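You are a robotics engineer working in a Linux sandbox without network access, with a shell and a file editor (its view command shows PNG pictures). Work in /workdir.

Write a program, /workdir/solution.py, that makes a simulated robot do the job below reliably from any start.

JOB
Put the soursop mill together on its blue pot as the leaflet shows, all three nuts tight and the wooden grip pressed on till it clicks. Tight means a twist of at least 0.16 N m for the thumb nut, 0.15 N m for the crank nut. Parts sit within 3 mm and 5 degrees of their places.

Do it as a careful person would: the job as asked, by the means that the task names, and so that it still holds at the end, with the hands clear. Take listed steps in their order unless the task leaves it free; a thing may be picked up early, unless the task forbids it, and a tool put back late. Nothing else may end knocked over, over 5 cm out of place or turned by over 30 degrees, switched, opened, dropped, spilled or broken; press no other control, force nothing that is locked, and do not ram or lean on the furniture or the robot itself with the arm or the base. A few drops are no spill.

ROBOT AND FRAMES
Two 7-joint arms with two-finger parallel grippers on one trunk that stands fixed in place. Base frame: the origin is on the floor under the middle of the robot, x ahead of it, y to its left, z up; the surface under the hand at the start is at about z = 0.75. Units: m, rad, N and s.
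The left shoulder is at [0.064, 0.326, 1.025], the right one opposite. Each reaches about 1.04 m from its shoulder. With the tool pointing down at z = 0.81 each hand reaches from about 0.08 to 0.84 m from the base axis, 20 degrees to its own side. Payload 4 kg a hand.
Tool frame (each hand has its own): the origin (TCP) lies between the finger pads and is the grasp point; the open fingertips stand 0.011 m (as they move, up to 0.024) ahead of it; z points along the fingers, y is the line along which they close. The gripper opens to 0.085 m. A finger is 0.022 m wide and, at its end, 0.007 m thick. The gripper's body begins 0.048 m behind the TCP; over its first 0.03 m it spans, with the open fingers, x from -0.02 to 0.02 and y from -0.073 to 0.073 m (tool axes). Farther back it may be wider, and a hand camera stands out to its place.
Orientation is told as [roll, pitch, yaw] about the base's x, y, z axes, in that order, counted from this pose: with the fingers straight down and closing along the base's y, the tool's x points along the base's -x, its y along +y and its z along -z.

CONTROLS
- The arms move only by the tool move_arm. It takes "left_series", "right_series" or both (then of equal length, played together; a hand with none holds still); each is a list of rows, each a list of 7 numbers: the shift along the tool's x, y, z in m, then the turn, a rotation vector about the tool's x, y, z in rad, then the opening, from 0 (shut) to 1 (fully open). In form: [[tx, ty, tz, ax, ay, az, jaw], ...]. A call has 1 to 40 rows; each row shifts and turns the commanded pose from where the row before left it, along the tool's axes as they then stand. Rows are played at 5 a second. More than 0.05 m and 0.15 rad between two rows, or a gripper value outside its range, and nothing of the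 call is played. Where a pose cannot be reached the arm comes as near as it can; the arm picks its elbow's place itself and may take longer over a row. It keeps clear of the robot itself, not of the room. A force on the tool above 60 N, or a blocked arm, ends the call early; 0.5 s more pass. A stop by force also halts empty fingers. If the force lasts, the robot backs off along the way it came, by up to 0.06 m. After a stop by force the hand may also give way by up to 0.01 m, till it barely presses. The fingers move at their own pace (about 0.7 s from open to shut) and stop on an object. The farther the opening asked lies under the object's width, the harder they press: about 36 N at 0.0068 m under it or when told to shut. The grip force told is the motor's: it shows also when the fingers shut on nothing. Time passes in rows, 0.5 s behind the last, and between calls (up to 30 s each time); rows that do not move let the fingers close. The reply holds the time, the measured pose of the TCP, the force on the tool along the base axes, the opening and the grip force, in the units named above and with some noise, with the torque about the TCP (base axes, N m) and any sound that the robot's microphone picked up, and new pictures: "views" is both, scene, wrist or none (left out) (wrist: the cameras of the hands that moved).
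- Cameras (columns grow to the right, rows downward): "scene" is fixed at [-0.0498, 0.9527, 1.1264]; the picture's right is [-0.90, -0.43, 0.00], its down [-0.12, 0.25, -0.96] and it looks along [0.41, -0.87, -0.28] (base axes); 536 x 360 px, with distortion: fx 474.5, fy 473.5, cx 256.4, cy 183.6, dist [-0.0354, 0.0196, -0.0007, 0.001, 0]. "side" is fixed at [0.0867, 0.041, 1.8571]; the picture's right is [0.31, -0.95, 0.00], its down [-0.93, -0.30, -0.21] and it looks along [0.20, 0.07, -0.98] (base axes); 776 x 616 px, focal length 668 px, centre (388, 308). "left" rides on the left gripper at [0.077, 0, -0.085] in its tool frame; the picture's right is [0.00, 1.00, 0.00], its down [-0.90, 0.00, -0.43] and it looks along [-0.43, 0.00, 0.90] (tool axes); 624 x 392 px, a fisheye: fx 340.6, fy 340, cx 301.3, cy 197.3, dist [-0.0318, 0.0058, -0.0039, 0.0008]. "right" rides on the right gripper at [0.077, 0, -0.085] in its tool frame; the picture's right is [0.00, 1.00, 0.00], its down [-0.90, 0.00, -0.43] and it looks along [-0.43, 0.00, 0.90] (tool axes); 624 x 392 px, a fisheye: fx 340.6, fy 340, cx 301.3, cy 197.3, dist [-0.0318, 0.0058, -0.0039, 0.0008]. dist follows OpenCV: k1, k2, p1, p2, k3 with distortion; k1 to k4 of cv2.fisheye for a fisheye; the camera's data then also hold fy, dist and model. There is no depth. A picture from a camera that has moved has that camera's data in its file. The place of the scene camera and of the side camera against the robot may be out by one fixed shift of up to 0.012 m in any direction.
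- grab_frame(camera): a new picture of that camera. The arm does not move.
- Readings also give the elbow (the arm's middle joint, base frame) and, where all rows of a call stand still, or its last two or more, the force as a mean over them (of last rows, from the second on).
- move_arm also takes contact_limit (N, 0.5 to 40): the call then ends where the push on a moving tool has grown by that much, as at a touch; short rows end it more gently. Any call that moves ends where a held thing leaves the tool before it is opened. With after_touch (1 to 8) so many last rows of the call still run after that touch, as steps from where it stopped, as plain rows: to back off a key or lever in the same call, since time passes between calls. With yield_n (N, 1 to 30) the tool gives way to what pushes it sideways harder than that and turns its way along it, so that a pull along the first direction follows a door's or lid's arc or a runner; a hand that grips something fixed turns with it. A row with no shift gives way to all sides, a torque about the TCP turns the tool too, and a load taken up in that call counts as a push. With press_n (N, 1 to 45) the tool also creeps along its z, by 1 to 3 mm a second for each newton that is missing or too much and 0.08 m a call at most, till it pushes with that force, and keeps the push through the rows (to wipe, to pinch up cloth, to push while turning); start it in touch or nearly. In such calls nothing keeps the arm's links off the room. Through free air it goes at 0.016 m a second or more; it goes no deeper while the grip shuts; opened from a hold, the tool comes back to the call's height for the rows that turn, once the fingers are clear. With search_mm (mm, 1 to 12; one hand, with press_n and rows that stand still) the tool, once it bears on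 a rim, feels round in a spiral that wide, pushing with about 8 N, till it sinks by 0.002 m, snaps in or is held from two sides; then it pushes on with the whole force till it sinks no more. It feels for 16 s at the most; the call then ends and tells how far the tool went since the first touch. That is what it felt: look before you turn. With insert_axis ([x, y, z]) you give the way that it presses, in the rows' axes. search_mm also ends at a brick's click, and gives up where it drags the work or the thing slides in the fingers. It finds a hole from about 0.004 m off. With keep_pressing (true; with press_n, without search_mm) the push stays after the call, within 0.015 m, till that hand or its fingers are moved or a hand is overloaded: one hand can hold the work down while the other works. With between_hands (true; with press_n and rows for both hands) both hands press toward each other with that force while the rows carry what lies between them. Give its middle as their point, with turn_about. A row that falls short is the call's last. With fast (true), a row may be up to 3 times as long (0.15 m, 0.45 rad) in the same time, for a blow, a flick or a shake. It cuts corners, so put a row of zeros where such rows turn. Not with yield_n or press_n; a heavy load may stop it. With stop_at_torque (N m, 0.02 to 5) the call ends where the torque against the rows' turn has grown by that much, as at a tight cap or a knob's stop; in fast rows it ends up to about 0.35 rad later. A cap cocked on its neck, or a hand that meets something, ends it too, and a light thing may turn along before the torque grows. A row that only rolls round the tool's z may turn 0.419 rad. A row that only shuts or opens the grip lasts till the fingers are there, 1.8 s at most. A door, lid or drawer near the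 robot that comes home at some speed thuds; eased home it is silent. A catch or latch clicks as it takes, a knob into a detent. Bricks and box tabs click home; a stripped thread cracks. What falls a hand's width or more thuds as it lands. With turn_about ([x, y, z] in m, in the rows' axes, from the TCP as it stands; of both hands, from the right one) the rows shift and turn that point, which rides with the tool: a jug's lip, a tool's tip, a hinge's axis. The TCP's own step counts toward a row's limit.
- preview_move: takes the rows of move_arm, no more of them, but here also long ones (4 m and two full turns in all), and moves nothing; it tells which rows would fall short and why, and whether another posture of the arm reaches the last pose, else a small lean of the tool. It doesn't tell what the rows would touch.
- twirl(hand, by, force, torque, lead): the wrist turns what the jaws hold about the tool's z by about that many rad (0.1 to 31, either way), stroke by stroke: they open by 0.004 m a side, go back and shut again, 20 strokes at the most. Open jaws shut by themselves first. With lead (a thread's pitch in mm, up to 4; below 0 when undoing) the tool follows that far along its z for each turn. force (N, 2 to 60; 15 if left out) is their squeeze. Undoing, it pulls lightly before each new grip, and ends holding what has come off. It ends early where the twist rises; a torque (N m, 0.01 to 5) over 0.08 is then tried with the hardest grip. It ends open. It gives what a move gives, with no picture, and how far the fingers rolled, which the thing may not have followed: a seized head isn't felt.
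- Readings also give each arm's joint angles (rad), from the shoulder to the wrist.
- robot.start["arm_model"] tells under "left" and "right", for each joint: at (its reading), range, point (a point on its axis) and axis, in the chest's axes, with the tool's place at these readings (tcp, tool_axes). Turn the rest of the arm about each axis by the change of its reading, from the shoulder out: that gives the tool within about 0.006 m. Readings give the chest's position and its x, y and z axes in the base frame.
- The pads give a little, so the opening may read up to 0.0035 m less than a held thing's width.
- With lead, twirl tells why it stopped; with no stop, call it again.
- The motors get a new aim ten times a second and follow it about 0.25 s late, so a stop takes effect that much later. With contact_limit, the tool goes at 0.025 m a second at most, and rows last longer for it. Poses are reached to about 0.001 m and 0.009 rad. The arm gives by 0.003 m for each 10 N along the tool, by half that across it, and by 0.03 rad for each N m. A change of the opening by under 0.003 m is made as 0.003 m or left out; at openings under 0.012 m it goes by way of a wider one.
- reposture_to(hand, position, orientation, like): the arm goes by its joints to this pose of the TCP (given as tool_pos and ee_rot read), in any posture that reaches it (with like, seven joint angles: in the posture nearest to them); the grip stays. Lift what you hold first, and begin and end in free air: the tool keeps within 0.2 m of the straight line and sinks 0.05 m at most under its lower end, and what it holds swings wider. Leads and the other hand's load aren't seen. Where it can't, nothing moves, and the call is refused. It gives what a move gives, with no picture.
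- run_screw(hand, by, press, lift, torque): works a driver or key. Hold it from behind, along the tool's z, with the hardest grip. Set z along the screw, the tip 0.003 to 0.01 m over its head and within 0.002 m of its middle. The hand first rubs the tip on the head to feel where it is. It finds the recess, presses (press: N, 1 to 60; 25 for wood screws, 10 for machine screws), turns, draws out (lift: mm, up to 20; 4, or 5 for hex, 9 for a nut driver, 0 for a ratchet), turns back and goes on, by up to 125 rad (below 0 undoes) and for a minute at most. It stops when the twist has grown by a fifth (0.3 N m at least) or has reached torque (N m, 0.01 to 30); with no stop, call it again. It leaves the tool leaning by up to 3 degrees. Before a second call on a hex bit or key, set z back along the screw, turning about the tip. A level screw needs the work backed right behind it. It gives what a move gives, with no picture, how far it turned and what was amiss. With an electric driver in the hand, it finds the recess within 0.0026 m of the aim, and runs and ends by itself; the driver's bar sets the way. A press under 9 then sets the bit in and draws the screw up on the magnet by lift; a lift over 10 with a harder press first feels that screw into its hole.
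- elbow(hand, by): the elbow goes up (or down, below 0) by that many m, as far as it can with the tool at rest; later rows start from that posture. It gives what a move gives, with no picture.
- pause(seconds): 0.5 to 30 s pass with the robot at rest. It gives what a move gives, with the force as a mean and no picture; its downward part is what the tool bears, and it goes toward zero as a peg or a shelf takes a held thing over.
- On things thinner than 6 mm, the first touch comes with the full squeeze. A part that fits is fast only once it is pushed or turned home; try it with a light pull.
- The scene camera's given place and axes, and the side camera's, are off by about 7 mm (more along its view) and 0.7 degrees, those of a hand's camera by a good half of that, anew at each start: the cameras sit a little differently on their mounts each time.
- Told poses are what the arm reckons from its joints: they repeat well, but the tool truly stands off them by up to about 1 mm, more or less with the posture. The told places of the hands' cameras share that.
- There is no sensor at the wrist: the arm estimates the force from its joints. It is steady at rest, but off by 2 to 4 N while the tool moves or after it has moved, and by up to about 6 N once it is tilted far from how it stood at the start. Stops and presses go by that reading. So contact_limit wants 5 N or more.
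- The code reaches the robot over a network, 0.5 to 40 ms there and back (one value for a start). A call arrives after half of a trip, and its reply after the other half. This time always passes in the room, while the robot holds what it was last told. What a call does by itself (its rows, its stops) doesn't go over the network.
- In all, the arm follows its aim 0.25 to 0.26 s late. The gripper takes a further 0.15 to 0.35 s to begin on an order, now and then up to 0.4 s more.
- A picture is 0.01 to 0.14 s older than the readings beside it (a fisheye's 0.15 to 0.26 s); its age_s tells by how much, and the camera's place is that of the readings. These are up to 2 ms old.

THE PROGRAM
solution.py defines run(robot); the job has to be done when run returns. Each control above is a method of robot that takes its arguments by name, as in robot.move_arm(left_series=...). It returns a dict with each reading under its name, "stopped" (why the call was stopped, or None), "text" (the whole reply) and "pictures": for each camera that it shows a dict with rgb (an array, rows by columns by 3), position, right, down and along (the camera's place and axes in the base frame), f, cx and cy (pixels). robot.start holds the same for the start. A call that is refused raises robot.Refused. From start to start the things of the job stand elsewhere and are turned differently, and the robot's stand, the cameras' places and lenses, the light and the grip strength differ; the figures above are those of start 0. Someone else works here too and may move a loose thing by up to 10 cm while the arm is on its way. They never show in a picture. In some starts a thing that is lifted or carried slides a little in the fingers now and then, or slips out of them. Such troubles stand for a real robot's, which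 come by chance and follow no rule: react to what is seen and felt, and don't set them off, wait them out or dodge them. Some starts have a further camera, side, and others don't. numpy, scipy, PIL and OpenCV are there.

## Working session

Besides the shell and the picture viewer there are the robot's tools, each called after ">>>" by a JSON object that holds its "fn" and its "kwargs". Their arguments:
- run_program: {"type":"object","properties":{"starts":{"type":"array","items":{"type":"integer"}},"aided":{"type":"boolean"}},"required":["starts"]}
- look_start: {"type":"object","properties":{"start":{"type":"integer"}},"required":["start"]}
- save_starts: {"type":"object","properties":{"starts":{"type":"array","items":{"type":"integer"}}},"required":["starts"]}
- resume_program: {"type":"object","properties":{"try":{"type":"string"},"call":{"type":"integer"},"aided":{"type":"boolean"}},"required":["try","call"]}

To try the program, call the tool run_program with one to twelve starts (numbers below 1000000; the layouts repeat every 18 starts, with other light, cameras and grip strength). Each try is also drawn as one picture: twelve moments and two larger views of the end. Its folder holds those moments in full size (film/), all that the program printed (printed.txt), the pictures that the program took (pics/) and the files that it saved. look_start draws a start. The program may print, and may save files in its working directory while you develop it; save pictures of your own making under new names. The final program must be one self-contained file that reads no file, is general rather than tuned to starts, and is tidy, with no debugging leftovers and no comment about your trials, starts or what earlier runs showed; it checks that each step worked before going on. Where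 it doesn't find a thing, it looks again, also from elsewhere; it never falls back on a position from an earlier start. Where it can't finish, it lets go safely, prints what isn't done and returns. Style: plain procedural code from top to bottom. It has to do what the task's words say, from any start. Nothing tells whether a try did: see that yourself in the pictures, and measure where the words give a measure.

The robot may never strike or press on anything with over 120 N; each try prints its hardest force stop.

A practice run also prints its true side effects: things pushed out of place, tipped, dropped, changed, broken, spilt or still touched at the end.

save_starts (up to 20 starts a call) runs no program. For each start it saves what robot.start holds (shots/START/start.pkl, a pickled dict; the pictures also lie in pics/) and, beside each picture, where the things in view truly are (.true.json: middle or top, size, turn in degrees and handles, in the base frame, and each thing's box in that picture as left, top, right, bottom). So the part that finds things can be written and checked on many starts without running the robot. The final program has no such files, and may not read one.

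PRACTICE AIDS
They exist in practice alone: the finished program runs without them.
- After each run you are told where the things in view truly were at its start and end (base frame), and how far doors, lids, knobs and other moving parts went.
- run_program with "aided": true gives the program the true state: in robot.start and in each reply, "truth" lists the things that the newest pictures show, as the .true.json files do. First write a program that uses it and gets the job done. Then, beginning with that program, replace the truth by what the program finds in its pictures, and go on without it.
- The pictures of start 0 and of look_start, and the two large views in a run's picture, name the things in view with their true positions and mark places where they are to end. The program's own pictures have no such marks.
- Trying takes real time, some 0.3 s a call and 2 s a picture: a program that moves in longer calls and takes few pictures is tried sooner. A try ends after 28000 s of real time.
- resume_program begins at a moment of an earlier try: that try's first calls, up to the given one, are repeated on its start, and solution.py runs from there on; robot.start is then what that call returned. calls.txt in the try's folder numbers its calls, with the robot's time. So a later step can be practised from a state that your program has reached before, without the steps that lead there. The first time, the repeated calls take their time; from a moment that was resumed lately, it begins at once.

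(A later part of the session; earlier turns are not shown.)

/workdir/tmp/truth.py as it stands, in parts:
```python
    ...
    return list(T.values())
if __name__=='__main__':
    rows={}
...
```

```bash
cd /workdir; cat > lib0.py <<'E'
import numpy as np, pickle, time
from scipy.spatial.transform import Rotation as Rot
R0=np.diag([-1.,1,-1])
def rpy2R(r): return Rot.from_euler('xyz',r).as_matrix()@R0
def R2rpy(R): return Rot.from_matrix(R@R0).as_euler('xyz')
class Bot:
    def __init__(s,robot):
        s.r=robot; s.last=robot.start; s.jaw={'left':1.,'right':1.}; s.pics=[]
    def pose(s,h): return np.array(s.last[h+'_tool_pos']), rpy2R(s.last[h+'_ee_rot'])
    def rows(s,h,p1,R1,jaw,step=0.045,astep=0.14):
        p0,Ra=s.pose(h)
        rv=Rot.from_matrix(Ra.T@R1).as_rotvec()
        n=int(max(1,np.ceil(np.linalg.norm(p1-p0)/step),np.ceil(np.linalg.norm(rv)/astep)))
        rows=[];R=Ra
        for i in range(n):
            rows.append([*(R.T@(p1-p0)/n),*(rv/n),jaw]); R=R@Rot.from_rotvec(rv/n).as_matrix()
        return [[float(x) for x in r] for r in rows]
    def go(s,h,p,R,jaw=None,step=0.045,**kw):
        if jaw is not None: s.jaw[h]=jaw
        rows=s.rows(h,np.array(p,float),R,s.jaw[h],step)
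        for i in range(0,len(rows),40):
            s.last=s.r.move_arm(**{h+'_series':rows[i:i+40]},views='none',**kw)
            if s.last['stopped']: print('stopped',s.last['stopped']); break
        p1,R1=s.pose(h)
        print(h,'err',np.round((p1-p)*1000,1),np.round(Rot.from_matrix(R1@R.T).as_rotvec(),3),'t',s.last['clock'],s.last[h+'_joint angles'])
    def grab(s,c):
        r=s.r.grab_frame(camera=c); p=r['pictures'][c]; s.pics.append(p); return p
CAM=np.array([0.077,0,-0.085])
def camR(along,right):
    along=np.array(along,float);along/=np.linalg.norm(along)
    right=np.array(right,float);right-=along*(along@right);right/=np.linalg.norm(right)
    down=np.cross(along,right)
    T=np.array([[0,1,0],[-0.903,0,-0.429],[-0.429,0,0.903]]).T
    U,_,V=np.linalg.svd(np.stack([right,down,along],1)@T.T)
    return U@V
def look(b,h,target,along,right,dist,**kw):
    R=camR(along,right); along=np.array(along,float);along/=np.linalg.norm(along)
    p=np.array(target)-along*dist-R@CAM
    b.go(h,p,R,**kw); b.last=b.r.pause(seconds=0.5); return b.grab(h)
E
cat > solution.py <<'E'
import os,sys
print(os.getcwd(), os.listdir('.'), __file__)
sys.path.insert(0,'/workdir')
from lib0 import *
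def run(robot):
    b=Bot(robot)
    print(os.cpu_count())
    yaw=np.radians(-84)
    lat=-np.array([np.cos(yaw),np.sin(yaw),0]); fw=np.array([lat[1],-lat[0],0])
    c=np.array([0.735,0.043,0.883])
    up=fw*0.57+np.array([0,0,0.82]); n=fw*0.82-np.array([0,0,.57])
    for v in (0.07,-0.0,-0.07):
        for u in (0.13,0.04):
            look(b,'left',c+lat*u+up*v,n,lat,0.16)
    b.go('left',[0.45,0.35,1.05],R0)
    for v in (0.07,-0.0,-0.07):
        for u in (-0.04,-0.13):
            look(b,'right',c+lat*u+up*v,n,lat,0.16)
    print(b.last['text'])
E
```

```text
(no output)
```

>>> {"fn": "run_program", "kwargs": {"starts": [0]}}

```text
start 0: the program ran to its end; ended at 35 s after 37 calls; force stops 0; side effects: none; picture: runs/002_start0/film.png
truly, at the start (base frame, m): enamel catch pot middle [0.479, 0.113, 0.785], turned 172.0 degrees; mill hopper middle [0.494, 0.443, 0.799], turned -99.0 degrees; sieve disc middle [0.292, 0.277, 0.768], turned 52.0 degrees; red paddle rotor middle [0.551, -0.277, 0.808], turned -111.0 degrees; coil spring middle [0.558, -0.181, 0.769], turned 8.0 degrees; brass bush middle [0.425, -0.328, 0.763], turned -13.0 degrees; bridge bar middle [0.306, -0.209, 0.771], turned -90.0 degrees; crank arm middle [0.422, -0.274, 0.773], turned 82.0 degrees; thumb nut middle [0.463, 0.287, 0.766], turned -164.0 degrees; thumb nut middle [0.358, 0.509, 0.766], turned 67.0 degrees; crank nut middle [0.318, -0.064, 0.762], turned -164.0 degrees; wooden crank grip middle [0.524, -0.142, 0.771], turned -150.0 degrees; soursop mill parts board middle [0.428, 0.373, 0.754], turned -96.0 degrees; soursop mill parts board middle [0.416, -0.21, 0.764], turned -90.0 degrees; soursop mill leaflet middle [0.742, 0.043,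 0.883], turned -84.0 degrees
truly, at the end (base frame, m): enamel catch pot middle [0.479, 0.113, 0.785], turned 172.0 degrees; mill hopper middle [0.494, 0.443, 0.799], turned -99.0 degrees; sieve disc middle [0.292, 0.277, 0.768], turned 52.0 degrees; red paddle rotor middle [0.551, -0.277, 0.808], turned -111.0 degrees; coil spring middle [0.558, -0.181, 0.769], turned 8.0 degrees; brass bush middle [0.425, -0.328, 0.763], turned -13.0 degrees; bridge bar middle [0.306, -0.209, 0.771], turned -90.0 degrees; crank arm middle [0.422, -0.274, 0.773], turned 82.0 degrees; thumb nut middle [0.463, 0.287, 0.766], turned -164.0 degrees; thumb nut middle [0.358, 0.509, 0.766], turned 67.0 degrees; crank nut middle [0.318, -0.064, 0.762], turned -164.0 degrees; wooden crank grip middle [0.524, -0.142, 0.771], turned -150.0 degrees; soursop mill leaflet middle [0.742, 0.043, 0.883], turned -84.0 degrees; soursop mill parts board middle [0.428, 0.373, 0.754], turned -96.0 degrees; soursop mill parts board middle [0.416, -0.21, 0.764], turned -90.0 degrees
/workdir/runs/002_start0 ['.link', 'solution.py', 'printed.txt', 'pics'] solution.py
2
left err [-0.3  0.1 -0.8] [-0.001  0.005  0.001] t 2.1 [2.873, -0.984, 1.803, 1.255, 1.395, 1.3, 2.059]
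left err [-1.  12.6 -0.2] [ 0.    -0.002  0.002] t 4.7 [3.061, -1.124, 1.635, 1.091, 1.613, 1.491, 2.023]
left err [ 0.5 -0.5 -0.3] [ 0.    -0.002  0.002] t 7.6 [2.81, -1.138, 1.621, 1.503, 1.637, 1.403, 1.831]
left err [-0.4  2.1  0.2] [-0.     0.002 -0.005] t 10.3 [3.03, -1.162, 1.663, 1.323, 1.655, 1.449, 1.82]
left err [ 0.2 -2.2 -0.1] [-0.     0.002 -0.005] t 13.3 [2.794, -1.19, 1.665, 1.702, 1.724, 1.374, 1.644]
left err [0.4 2.4 0.7] [-0.     0.001  0.003] t 16.0 [3.014, -1.203, 1.717, 1.52, 1.714, 1.41, 1.616]
left err [-0.4 -2.3 -1.6] [ 0.    -0.005  0.   ] t 20.1 [2.204, -0.923, 1.225, 1.651, 0.881, 1.791, 2.231]
right err [ 0.  -0.6  0.9] [-0.004 -0.003 -0.001] t 22.9 [0.408, 0.883, -0.346, 0.815, 0.576, 1.045, 2.492]
right err [ 0.6  1.3 -1.6] [0.003 0.003 0.002] t 25.6 [0.225, 0.803, -0.387, 0.993, 0.546, 0.934, 2.585]
right err [ 0.3 -1.  -0.4] [-0.006 -0.003 -0.004] t 27.8 [0.419, 0.82, -0.298, 1.129, 0.632, 0.824, 2.325]
right err [ 0.7 -0.8 -0. ] [ 0.002  0.    -0.005] t 29.9 [0.243, 0.745, -0.316, 1.285, 0.59, 0.709, 2.445]
right err [-1.2  0.1 -0.2] [ 0.004 -0.003  0.005] t 32.2 [0.476, 0.792, -0.201, 1.379, 0.686, 0.606, 2.166]
right err [-1.3  1.6 -0.5] [ 0.002 -0.002  0.006] t 34.2 [0.295, 0.728, -0.236, 1.52, 0.702, 0.497, 2.262]
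clock: 35.2
left_tool_pos: [0.4496, 0.3476, 1.0487]
left_ee_rot: [0.0, -0.005, 0.0]
left_wrist_force: [0.7, 0.4, 0.9]
left_mean force: [0.83, 0.45, 0.82]
left_torque: [-0.15, 0.15, -0.1]
left_grip_width: 0.0852
left_gripper_force: 0.1
left_joint angles: [2.204, -0.922, 1.225, 1.651, 0.881, 1.791, 2.231]
left_elbow: [0.264, 0.5921, 1.2839]
right_tool_pos: [0.6862, -0.0928, 0.8811]
right_ee_rot: [-0.002, -0.52, 0.106]
right_wrist_force: [-0.1, 0.3, 0.3]
right_mean force: [-0.12, 0.35, 0.32]
right_torque: [0.05, -0.02, -0.28]
right_grip_width: 0.0852
right_gripper_force: 0.0
right_joint angles: [0.297, 0.73, -0.234, 1.517, 0.7, 0.506, 2.264]
right_elbow: [0.329, -0.254, 1.3392]
chest position: [-0.0, 0.0, 1.0247]
chest axes: [[1.0, 0.0, 0.0], [0.0, 1.0, 0.0], [0.0, 0.0, 1.0]]
```

```bash
cd /workdir; ls -R runs/002_start0 | head -70; cat runs/002_start0/calls.txt | cut -c1-200 | head; cat > tmp/mont.py <<'E'
import sys,cv2,numpy as np
def mont(files,out,cols=3,scale=1.0,rot=False):
    ims=[cv2.imread(f) for f in files]
    if rot: ims=[i[::-1,::-1] for i in ims]
    h=max(i.shape[0] for i in ims);w=max(i.shape[1] for i in ims)
    o=[]
    for f,i in zip(files,ims):
        c=np.zeros((h,w,3),np.uint8);c[:i.shape[0],:i.shape[1]]=i
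        c=cv2.resize(c,None,fx=scale,fy=scale,interpolation=cv2.INTER_CUBIC if scale>1 else cv2.INTER_AREA)
        cv2.putText(c,f.split('/')[-1][:-4],(3,14),0,0.5,(0,255,0),1);o.append(c)
    while len(o)%cols:o.append(o[0]*0)
    cv2.imwrite(out,np.vstack([np.hstack(o[i:i+cols]) for i in range(0,len(o),cols)]))
if __name__=='__main__':
    mont(sys.argv[5:],sys.argv[1],int(sys.argv[2]),float(sys.argv[3]),int(sys.argv[4]))
E
python3 tmp/mont.py tmp/m.png 3 1 1 $(ls runs/002_start0/pics/*.png | grep -v 000_)
```

```text
runs/002_start0:
calls.txt
film
film.png
pics
printed.txt
solution.py

runs/002_start0/film:
00_0s.png
01_6s.png
02_6s.png
03_11s.png
04_17s.png
05_17s.png
06_23s.png
07_23s.png
08_29s.png
09_34s.png
10_34s.png
11_35s.png

runs/002_start0/pics:
000_left.json
000_left.png
000_right.json
000_right.png
000_scene.json
000_scene.png
000_side.json
000_side.png
003_left.json
003_left.png
007_left.json
007_left.png
010_left.json
010_left.png
014_left.json
014_left.png
017_left.json
017_left.png
021_left.json
021_left.png
026_right.json
026_right.png
029_right.json
029_right.png
033_right.json
033_right.png
036_right.json
036_right.png
039_right.json
039_right.png
043_right.json
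043_right.png
1 2.1 s move_arm
2 3.2 s pause
3 3.2 s grab_frame
4 4.7 s move_arm
5 5.8 s pause
6 5.8 s grab_frame
7 7.6 s move_arm
8 8.7 s pause
9 8.7 s grab_frame
10 10.3 s move_arm
```

View /workdir/tmp/m.png

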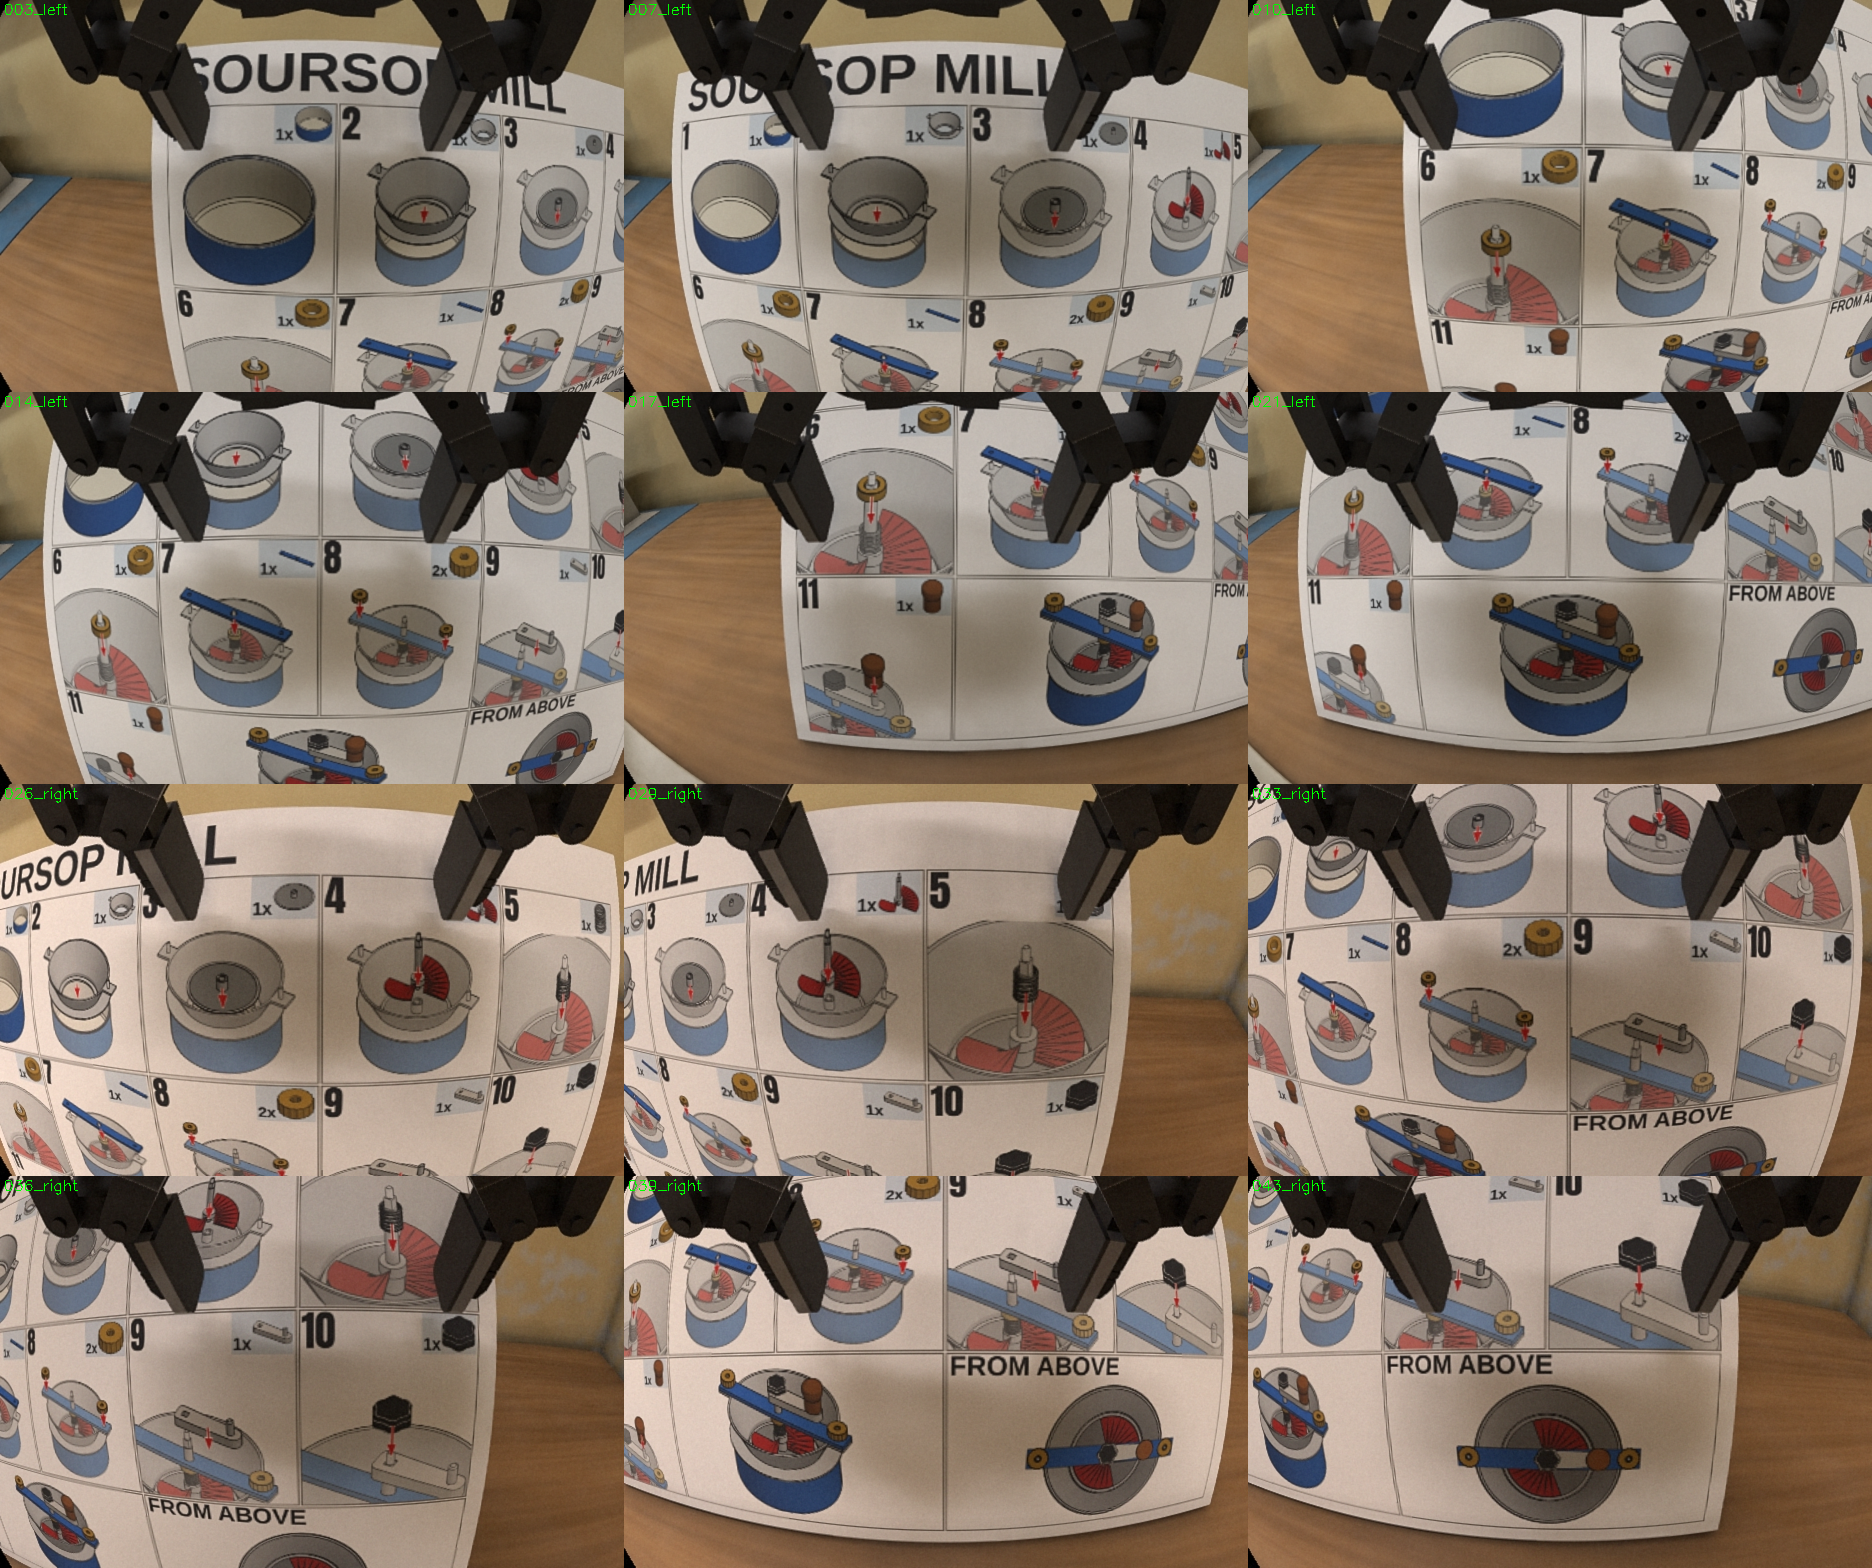

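```bash
cd /workdir; cat > solution.py <<'E'
import os,sys,json
sys.path.insert(0,'/workdir')
from lib0 import *
def run(robot):
    b=Bot(robot)
    T=robot.start['truth']
    print(T[0] if isinstance(T,list) else T)
    pos={}
    for t in T: pos.setdefault(t['name'],[]).append(np.array(t['centre']))
    def shots(h,name,c,dist,views):
        for az,el in views:
            az=np.radians(az); el=np.radians(el)
            along=np.array([np.cos(az)*np.cos(el),np.sin(az)*np.cos(el),-np.sin(el)])
            right=np.array([-np.sin(az),np.cos(az),0])
            p=look(b,h,c,along,right,dist)
            print(name,az,el,b.last[h+'_tool_pos'])
    b.go('left',[0.40,0.45,1.05],R0)
    shots('right','rotor',pos['red paddle rotor'][0]+[0,0,0.0],0.19,[(0,88),(0,50),(0,30),(60,35),(-60,35)])
    b.go('right',[0.45,-0.2,0.95],R0)
    for n in ['coil spring','brass bush','crank arm','crank nut','wooden crank grip']:
        shots('right',n,pos[n][0],0.145,[(0,88),(0,50),(70,50),(-70,50)])
        b.go('right',[0.45,-0.2,0.95],R0)
    shots('right','bar',pos['bridge bar'][0],0.15,[(0,88),(0,50)])
    b.go('right',[0.40,-0.3,1.05],R0)
    shots('left','hopper',pos['mill hopper'][0],0.22,[(0,88),(0,50),(0,25),(-70,30)])
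    b.go('left',[0.40,0.4,1.0],R0)
    shots('left','sieve',pos['sieve disc'][0],0.15,[(0,88),(0,50)])
    shots('left','nut',pos['thumb nut'][0],0.145,[(0,88),(0,50)])
    b.go('left',[0.40,0.2,1.0],R0)
    shots('left','pot',pos['enamel catch pot'][0],0.22,[(0,88),(0,40)])
E
```

```text
(no output)
```

>>> {"fn": "run_program", "kwargs": {"starts": [0], "aided": true}}

```text
start 0: the program ran to its end; ended at 143 s after 121 calls; force stops 0; side effects: none; picture: runs/003_start0/film.png
truly, at the start (base frame, m): enamel catch pot middle [0.479, 0.113, 0.785], turned 172.0 degrees; mill hopper middle [0.494, 0.443, 0.799], turned -99.0 degrees; sieve disc middle [0.292, 0.277, 0.768], turned 52.0 degrees; red paddle rotor middle [0.551, -0.277, 0.808], turned -111.0 degrees; coil spring middle [0.558, -0.181, 0.769], turned 8.0 degrees; brass bush middle [0.425, -0.328, 0.763], turned -13.0 degrees; bridge bar middle [0.306, -0.209, 0.771], turned -90.0 degrees; crank arm middle [0.422, -0.274, 0.773], turned 82.0 degrees; thumb nut middle [0.463, 0.287, 0.766], turned -164.0 degrees; thumb nut middle [0.358, 0.509, 0.766], turned 67.0 degrees; crank nut middle [0.318, -0.064, 0.762], turned -164.0 degrees; wooden crank grip middle [0.524, -0.142, 0.771], turned -150.0 degrees; soursop mill parts board middle [0.428, 0.373, 0.754], turned -96.0 degrees; soursop mill parts board middle [0.416, -0.21, 0.764], turned -90.0 degrees; soursop mill leaflet middle [0.742, 0.043, 0.883], turned -84.0 degrees
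truly, at the end (base frame, m): enamel catch pot middle [0.479, 0.113, 0.785], turned 172.0 degrees; mill hopper middle [0.494, 0.443, 0.799], turned -99.0 degrees; sieve disc middle [0.292, 0.277, 0.768], turned 52.0 degrees; red paddle rotor middle [0.551, -0.277, 0.808], turned -111.0 degrees; coil spring middle [0.558, -0.181, 0.769], turned 8.0 degrees; brass bush middle [0.425, -0.328, 0.763], turned -13.0 degrees; bridge bar middle [0.306, -0.209, 0.771], turned -90.0 degrees; crank arm middle [0.422, -0.274, 0.773], turned 82.0 degrees; thumb nut middle [0.463, 0.287, 0.766], turned -164.0 degrees; thumb nut middle [0.358, 0.509, 0.766], turned 67.0 degrees; crank nut middle [0.318, -0.064, 0.762], turned -164.0 degrees; wooden crank grip middle [0.524, -0.142, 0.771], turned -150.0 degrees; soursop mill parts board middle [0.416, -0.21, 0.764], turned -90.0 degrees; soursop mill parts board middle [0.428, 0.373, 0.754], turned -96.0 degrees; soursop mill leaflet middle [0.742, 0.043, 0.883], turned -84.0 degrees
4.1 [-0.475, 0.747, -1.367, 1.738, 0.763, 1.309, 2.079]
right err [-0.9  0.3 -0. ] [ 0.     0.003 -0.002] t 106.2 [-0.401, 1.052, -1.19, 1.915, 0.73, 1.225, 2.009]
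bar 0.0 1.53588974175501 [0.3368, -0.2087, 0.8124]
right err [ 0.7 -0.2  0.3] [-0.003  0.02   0.002] t 109.1 [-0.269, 0.688, -1.267, 2.532, 1.428, 0.841, 1.012]
bar 0.0 0.8726646259971648 [0.307, -0.2086, 0.8235]
stopped stopped in row 3 (right hand): the arm was blocked (upper arm on something outside); the commanded pose is now the measured one
right err [ -73.9   72.8 -174.6] [-0.002 -0.188  0.014] t 112.2 [-0.604, 0.66, -1.538, 2.388, 1.094, 0.946, 1.491]
left err [-0.1  0.4  0.9] [-0.002  0.001 -0.002] t 114.5 [2.426, -1.18, 1.754, 1.171, 0.967, 1.937, 2.695]
hopper 0.0 1.53588974175501 [0.5231, 0.4433, 0.9112]
left err [-0.  -0.6 -1.4] [ 0.002 -0.002  0.003] t 118.0 [1.829, -1.028, 1.408, 2.136, 1.227, 1.243, 2.265]
hopper 0.0 0.8726646259971648 [0.4485, 0.4425, 0.9035]
left err [11.  -0.3  7.9] [-0.     0.117  0.002] t 120.7 [1.691, -1.274, 1.218, 2.531, 1.651, 1.29, 1.929]
hopper 0.0 0.4363323129985824 [0.4192, 0.4428, 0.8835]
left err [ 0.2 -0.  -0.6] [-0.002 -0.002 -0.005] t 127.0 [1.927, -0.764, 2.527, 1.66, 2.964, -1.049, 2.028]
hopper -1.2217304763960306 0.5235987755982988 [0.4671, 0.5173, 0.8823]
left err [  7.4  14.8 -14.4] [-0.058 -0.075 -0.152] t 130.5 [2.686, -0.15, 3.056, 1.909, 3.058, -1.044, 0.564]
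left err [ 79.2 131.3 169.2] [-0.096 -0.466 -0.127] t 131.2 [2.69, -0.157, 3.046, 1.925, 3.06, -1.035, 0.541]
sieve 0.0 1.53588974175501 [0.4029, 0.4085, 0.9783]
left err [29.  34.7 42.4] [-0.013  0.056 -0.038] t 133.8 [2.995, -0.117, 3.049, 2.532, 3.068, -0.295, 0.161]
sieve 0.0 0.8726646259971648 [0.321, 0.3119, 0.8626]
left err [-162.3   23.6   55.7] [-0.034 -0.572 -0.029] t 135.6 [2.993, -0.169, 3.044, 2.477, 3.077, -0.337, 0.147]
nut 0.0 1.53588974175501 [0.3324, 0.3106, 0.858]
left err [-106.7   18.9   34.8] [-0.026  0.081 -0.039] t 137.3 [3.028, -0.244, 3.056, 2.426, 3.081, -0.302, 0.124]
nut 0.0 0.8726646259971648 [0.3586, 0.3061, 0.8492]
left err [ -39.4  101.8 -144.2] [-0.035 -0.175 -0.029] t 139.1 [3.037, -0.225, 3.056, 2.412, 3.07, -0.333, 0.117]
left err [-141.1  180.4  -38.7] [-0.052 -0.558 -0.018] t 139.8 [3.053, -0.241, 3.049, 2.367, 3.07, -0.386, 0.093]
pot 0.0 1.53588974175501 [0.3669, 0.2936, 0.8579]
left err [-44.2 165.2 -21.5] [-0.056  0.252 -0.039] t 141.6 [3.072, -0.236, 3.025, 2.375, 3.053, -0.354, 0.065]
pot 0.0 0.6981317007977318 [0.3718, 0.2784, 0.8598]
```

```bash
cd /workdir; grep -n stopped runs/003_start0/printed.txt; head -c 900 runs/003_start0/printed.txt; ls runs/003_start0/pics | grep png | tr '\n' ' '; cat > tmp/crop.py <<'E'
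import sys,cv2,numpy as np
out,cols,half,scale=sys.argv[1],int(sys.argv[2]),int(sys.argv[3]),float(sys.argv[4])
o=[]
for f in sys.argv[5:]:
    i=cv2.imread(f)[197-half:197+half,301-half:301+half][::-1,::-1]
    c=cv2.resize(i,None,fx=scale,fy=scale,interpolation=cv2.INTER_CUBIC)
    cv2.putText(c,f.split('/')[-1][:-4],(3,14),0,0.5,(0,255,0),1);o.append(c)
while len(o)%cols:o.append(o[0]*0)
cv2.imwrite(out,np.vstack([np.hstack(o[i:i+cols]) for i in range(0,len(o),cols)]))
E
F=($(ls runs/003_start0/pics/*.png | grep -v 000_)); python3 tmp/crop.py tmp/m.png 3 130 2.3 ${F[@]:0:5};  python3 tmp/crop.py tmp/m2.png 4 50 4 ${F[@]:5:8} ${F[@]:17:8}; python3 tmp/crop.py tmp/m3.png 2 110 3 ${F[@]:13:4}
```

```text
7:stopped stopped in row 1 (right hand): the arm was blocked (upper arm on something outside); the commanded pose is now the measured one
10:stopped stopped in row 2 (right hand): the arm was blocked (upper arm on something outside); the commanded pose is now the measured one
20:stopped stopped in row 8 (right hand): the arm was blocked (upper arm on something outside); the commanded pose is now the measured one
26:stopped stopped in row 5 (right hand): the arm was blocked (upper arm on something outside); the commanded pose is now the measured one
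29:stopped stopped in row 3 (right hand): the arm was blocked (upper arm on something outside); the commanded pose is now the measured one
32:stopped stopped in row 3 (right hand): the arm was blocked (upper arm on something outside); the commanded pose is now the measured one
42:stopped stopped in row 7 (right hand): the arm was blocked (upper arm on something outside); the commanded pose is now the measured one
61:stopped stopped in row 9 (right hand): the arm was blocked; the commanded pose is now the measured one
71:stopped stopped in row 3 (right hand): the arm was blocked (upper arm on something outside); the commanded pose is now the measured one
{'name': 'enamel catch pot', 'centre': [0.479, 0.113, 0.785], 'size': [0.159, 0.159, 0.07], 'yaw': 172.0, 'tilt': 0, 'foot_top_z': [0.75, 0.82]}
left err [-0.1 -0.1 -0.2] [0. 0. 0.] t 2.1 [1.854, -0.904, 1.173, 1.726, 0.833, 1.778, 2.484]
right err [0.  0.4 1.6] [ 0.     0.    -0.002] t 4.8 [-0.059, 0.997, -0.384, 0.888, 0.234, 1.702, 2.901]
rotor 0.0 1.53588974175501 [0.5813, -0.2767, 0.8906]
right err [ 0.5 -1.  -1.2] [-0.002  0.002 -0.001] t 8.3 [-0.37, 0.517, -0.703, 1.923, 0.66, 0.656, 2.417]
rotor 0.0 0.8726646259971648 [0.5252, -0.278, 0.8894]
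stopped stopped in row 1 (right hand): the arm was blocked (upper arm on something outside); the commanded pose is now the measured one
right err [30.5  4.1 25.2] [-0.027  0.319  0.012] t 12.0 [-0.579, 0.675, -1.133, 1.916, 1.019, 0.883, 2.112]
rotor 0.0 0.5235987755982988 [0.5286, -0.2729, 0.9019]
stopped stopped in row 2 (right hand): the 000_left.png 000_right.png 000_scene.png 000_side.png 005_right.png 008_right.png 012_right.png 015_right.png 019_right.png 024_right.png 027_right.png 031_right.png 035_right.png 040_right.png 043_right.png 046_right.png 050_right.png 055_right.png 058_right.png 062_right.png 066_right.png 071_right.png 074_right.png 078_right.png 082_right.png 087_right.png 090_right.png 094_right.png 098_right.png 103_right.png 106_right.png 111_left.png 115_left.png 118_left.png 122_left.png 126_left.png 130_left.png 133_left.png 136_left.png 140_left.png 144_left.png 
```

View /workdir/tmp/m.png

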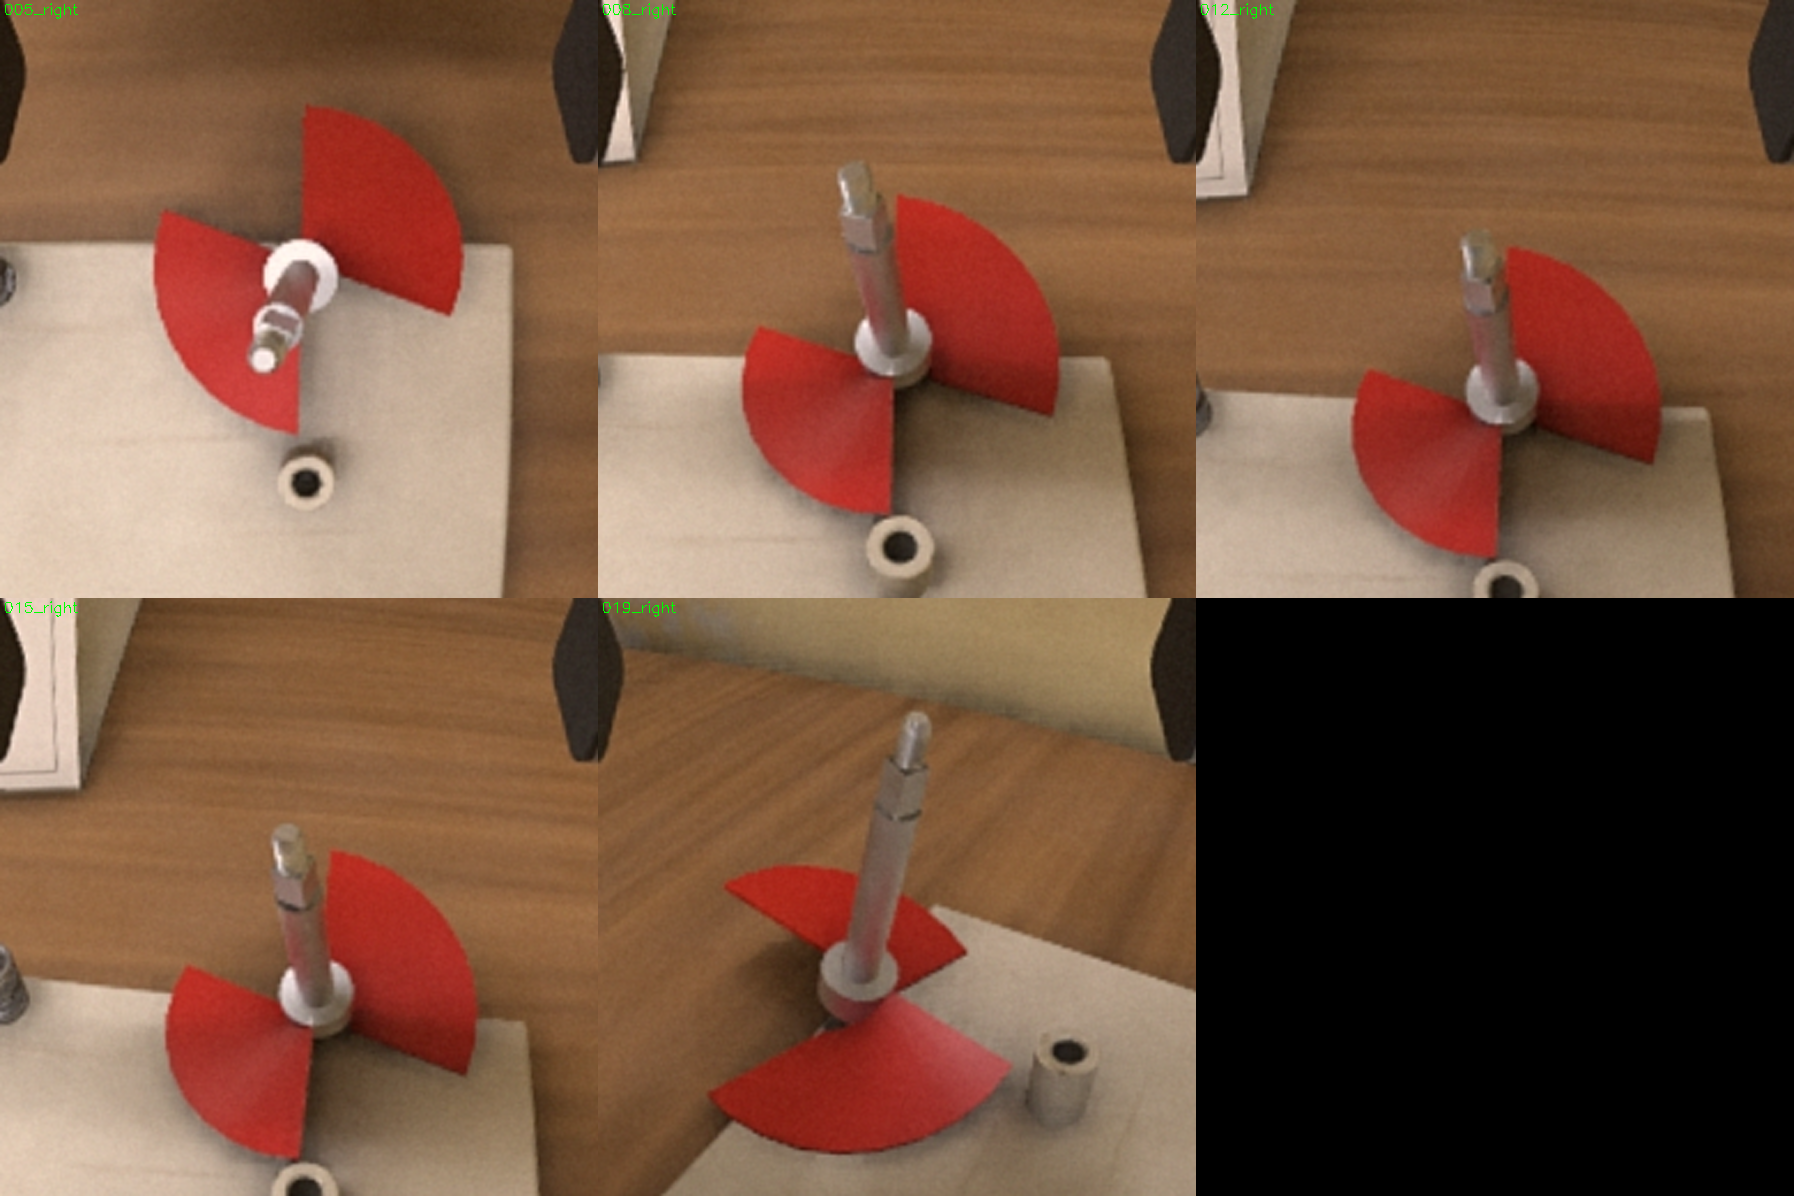

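View /workdir/tmp/m2.png

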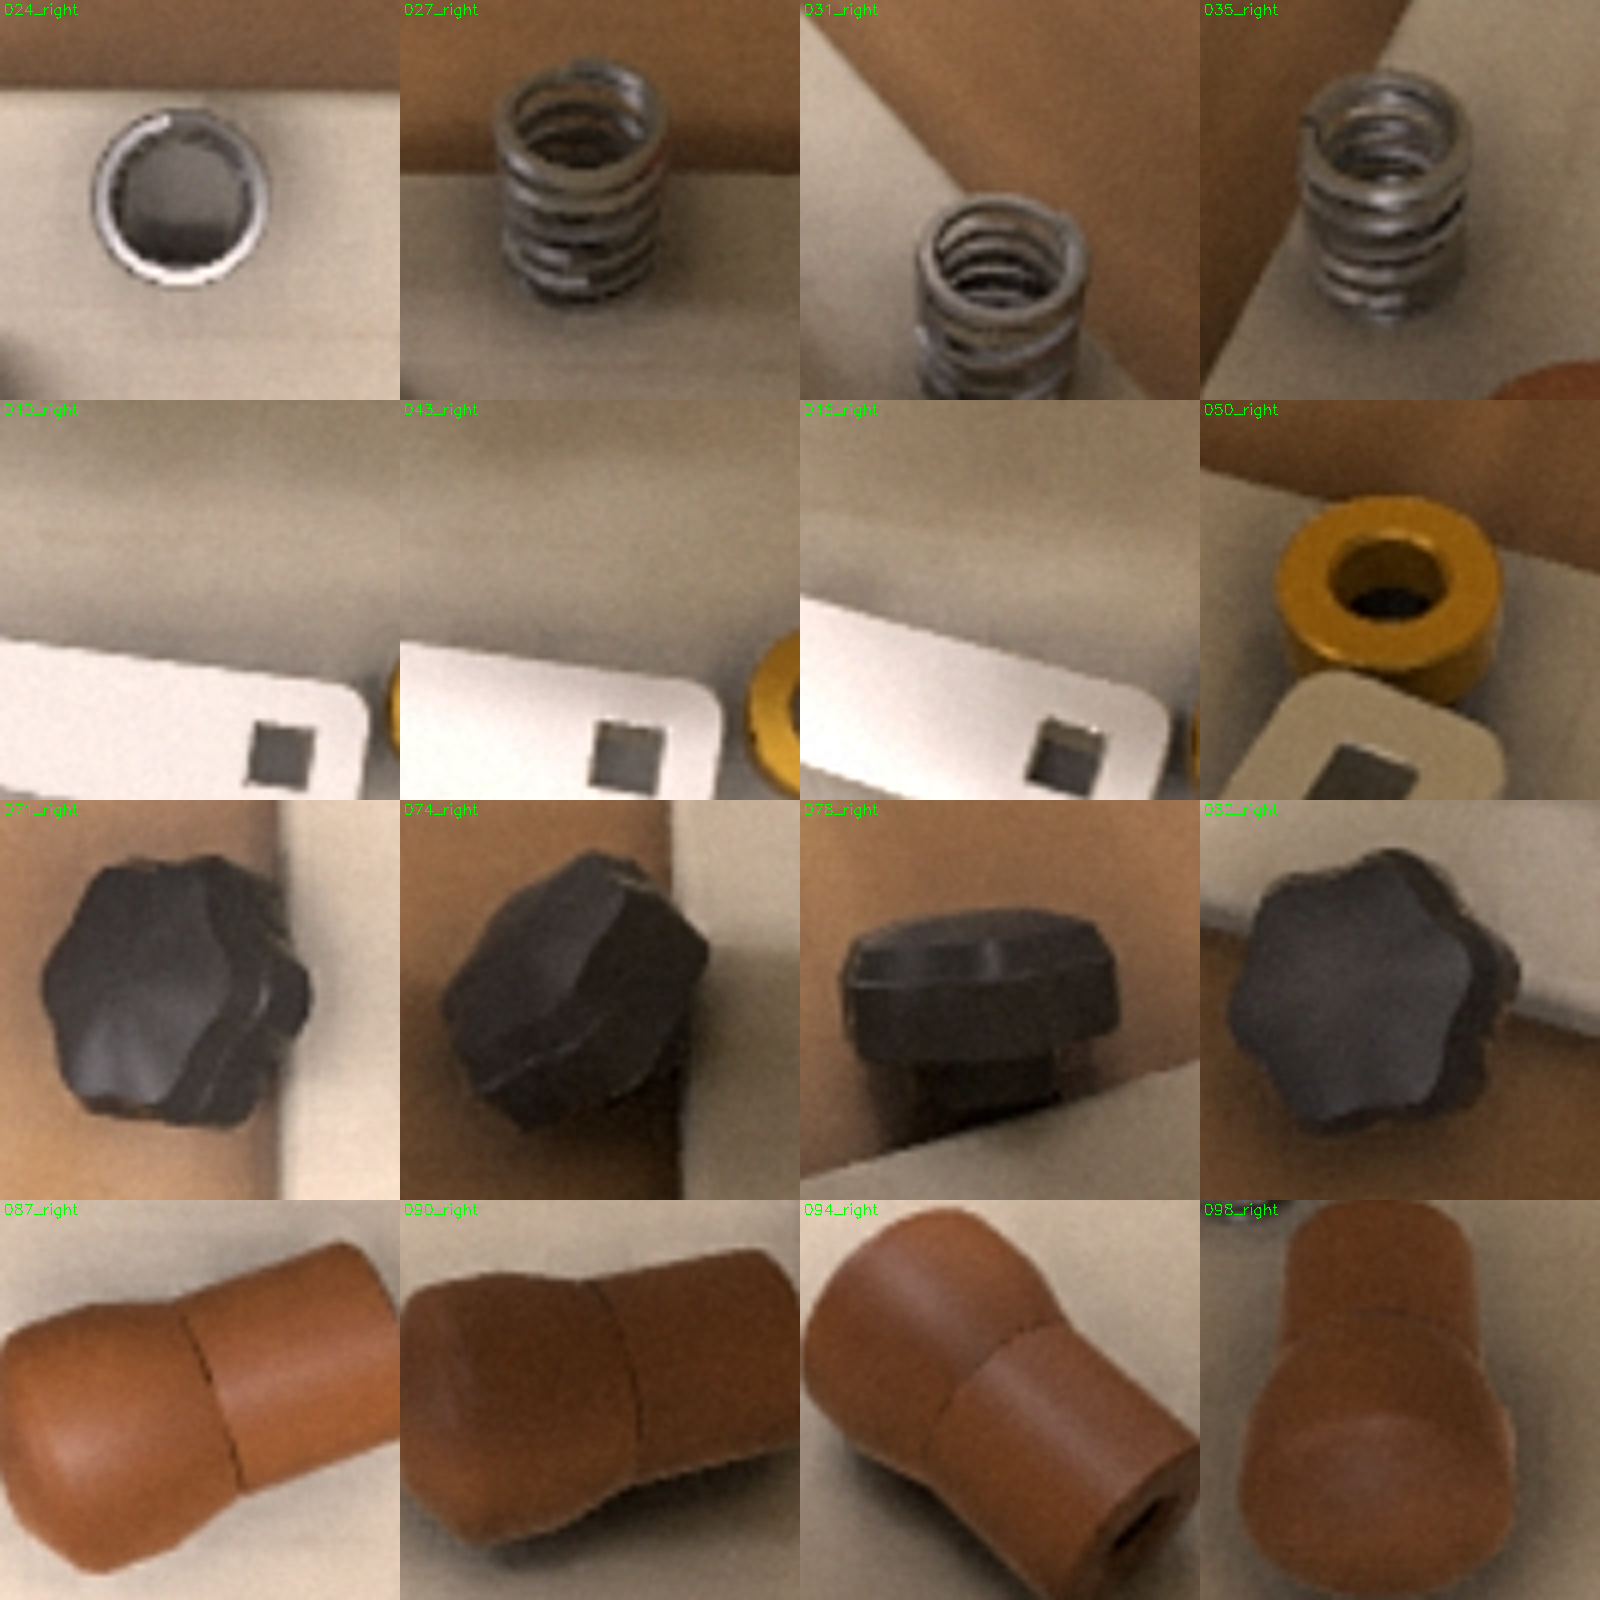

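View /workdir/runs/003_start0/film.png

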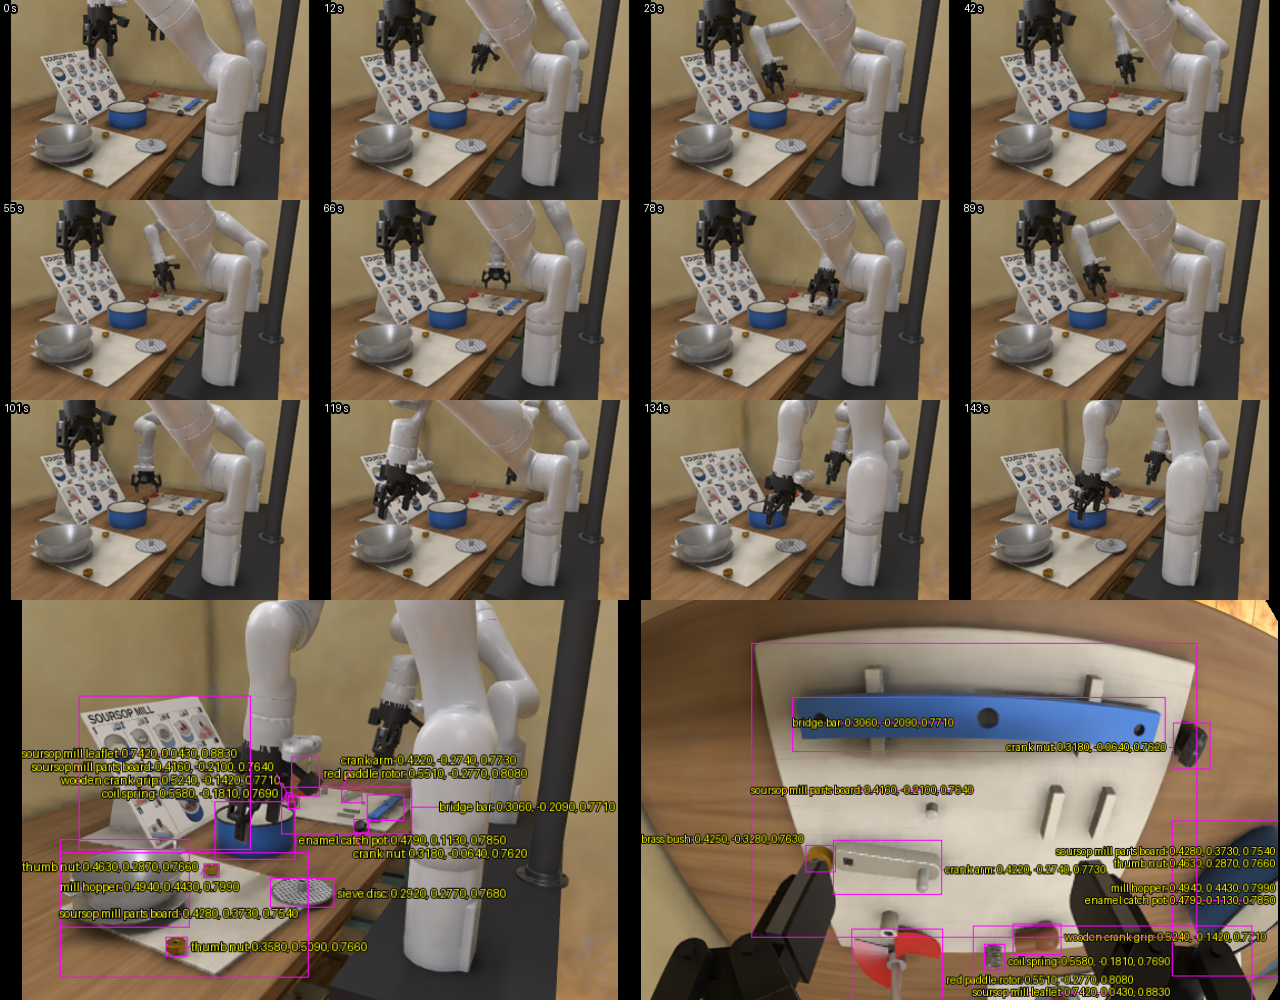

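```bash
cd /workdir; P=runs/003_start0/pics; python3 tmp/mont.py tmp/m.png 3 1 1 $P/{111,115,118,122,144}_left.png $P/{055,058,066,103}_right.png
```

```text
(no output)
```

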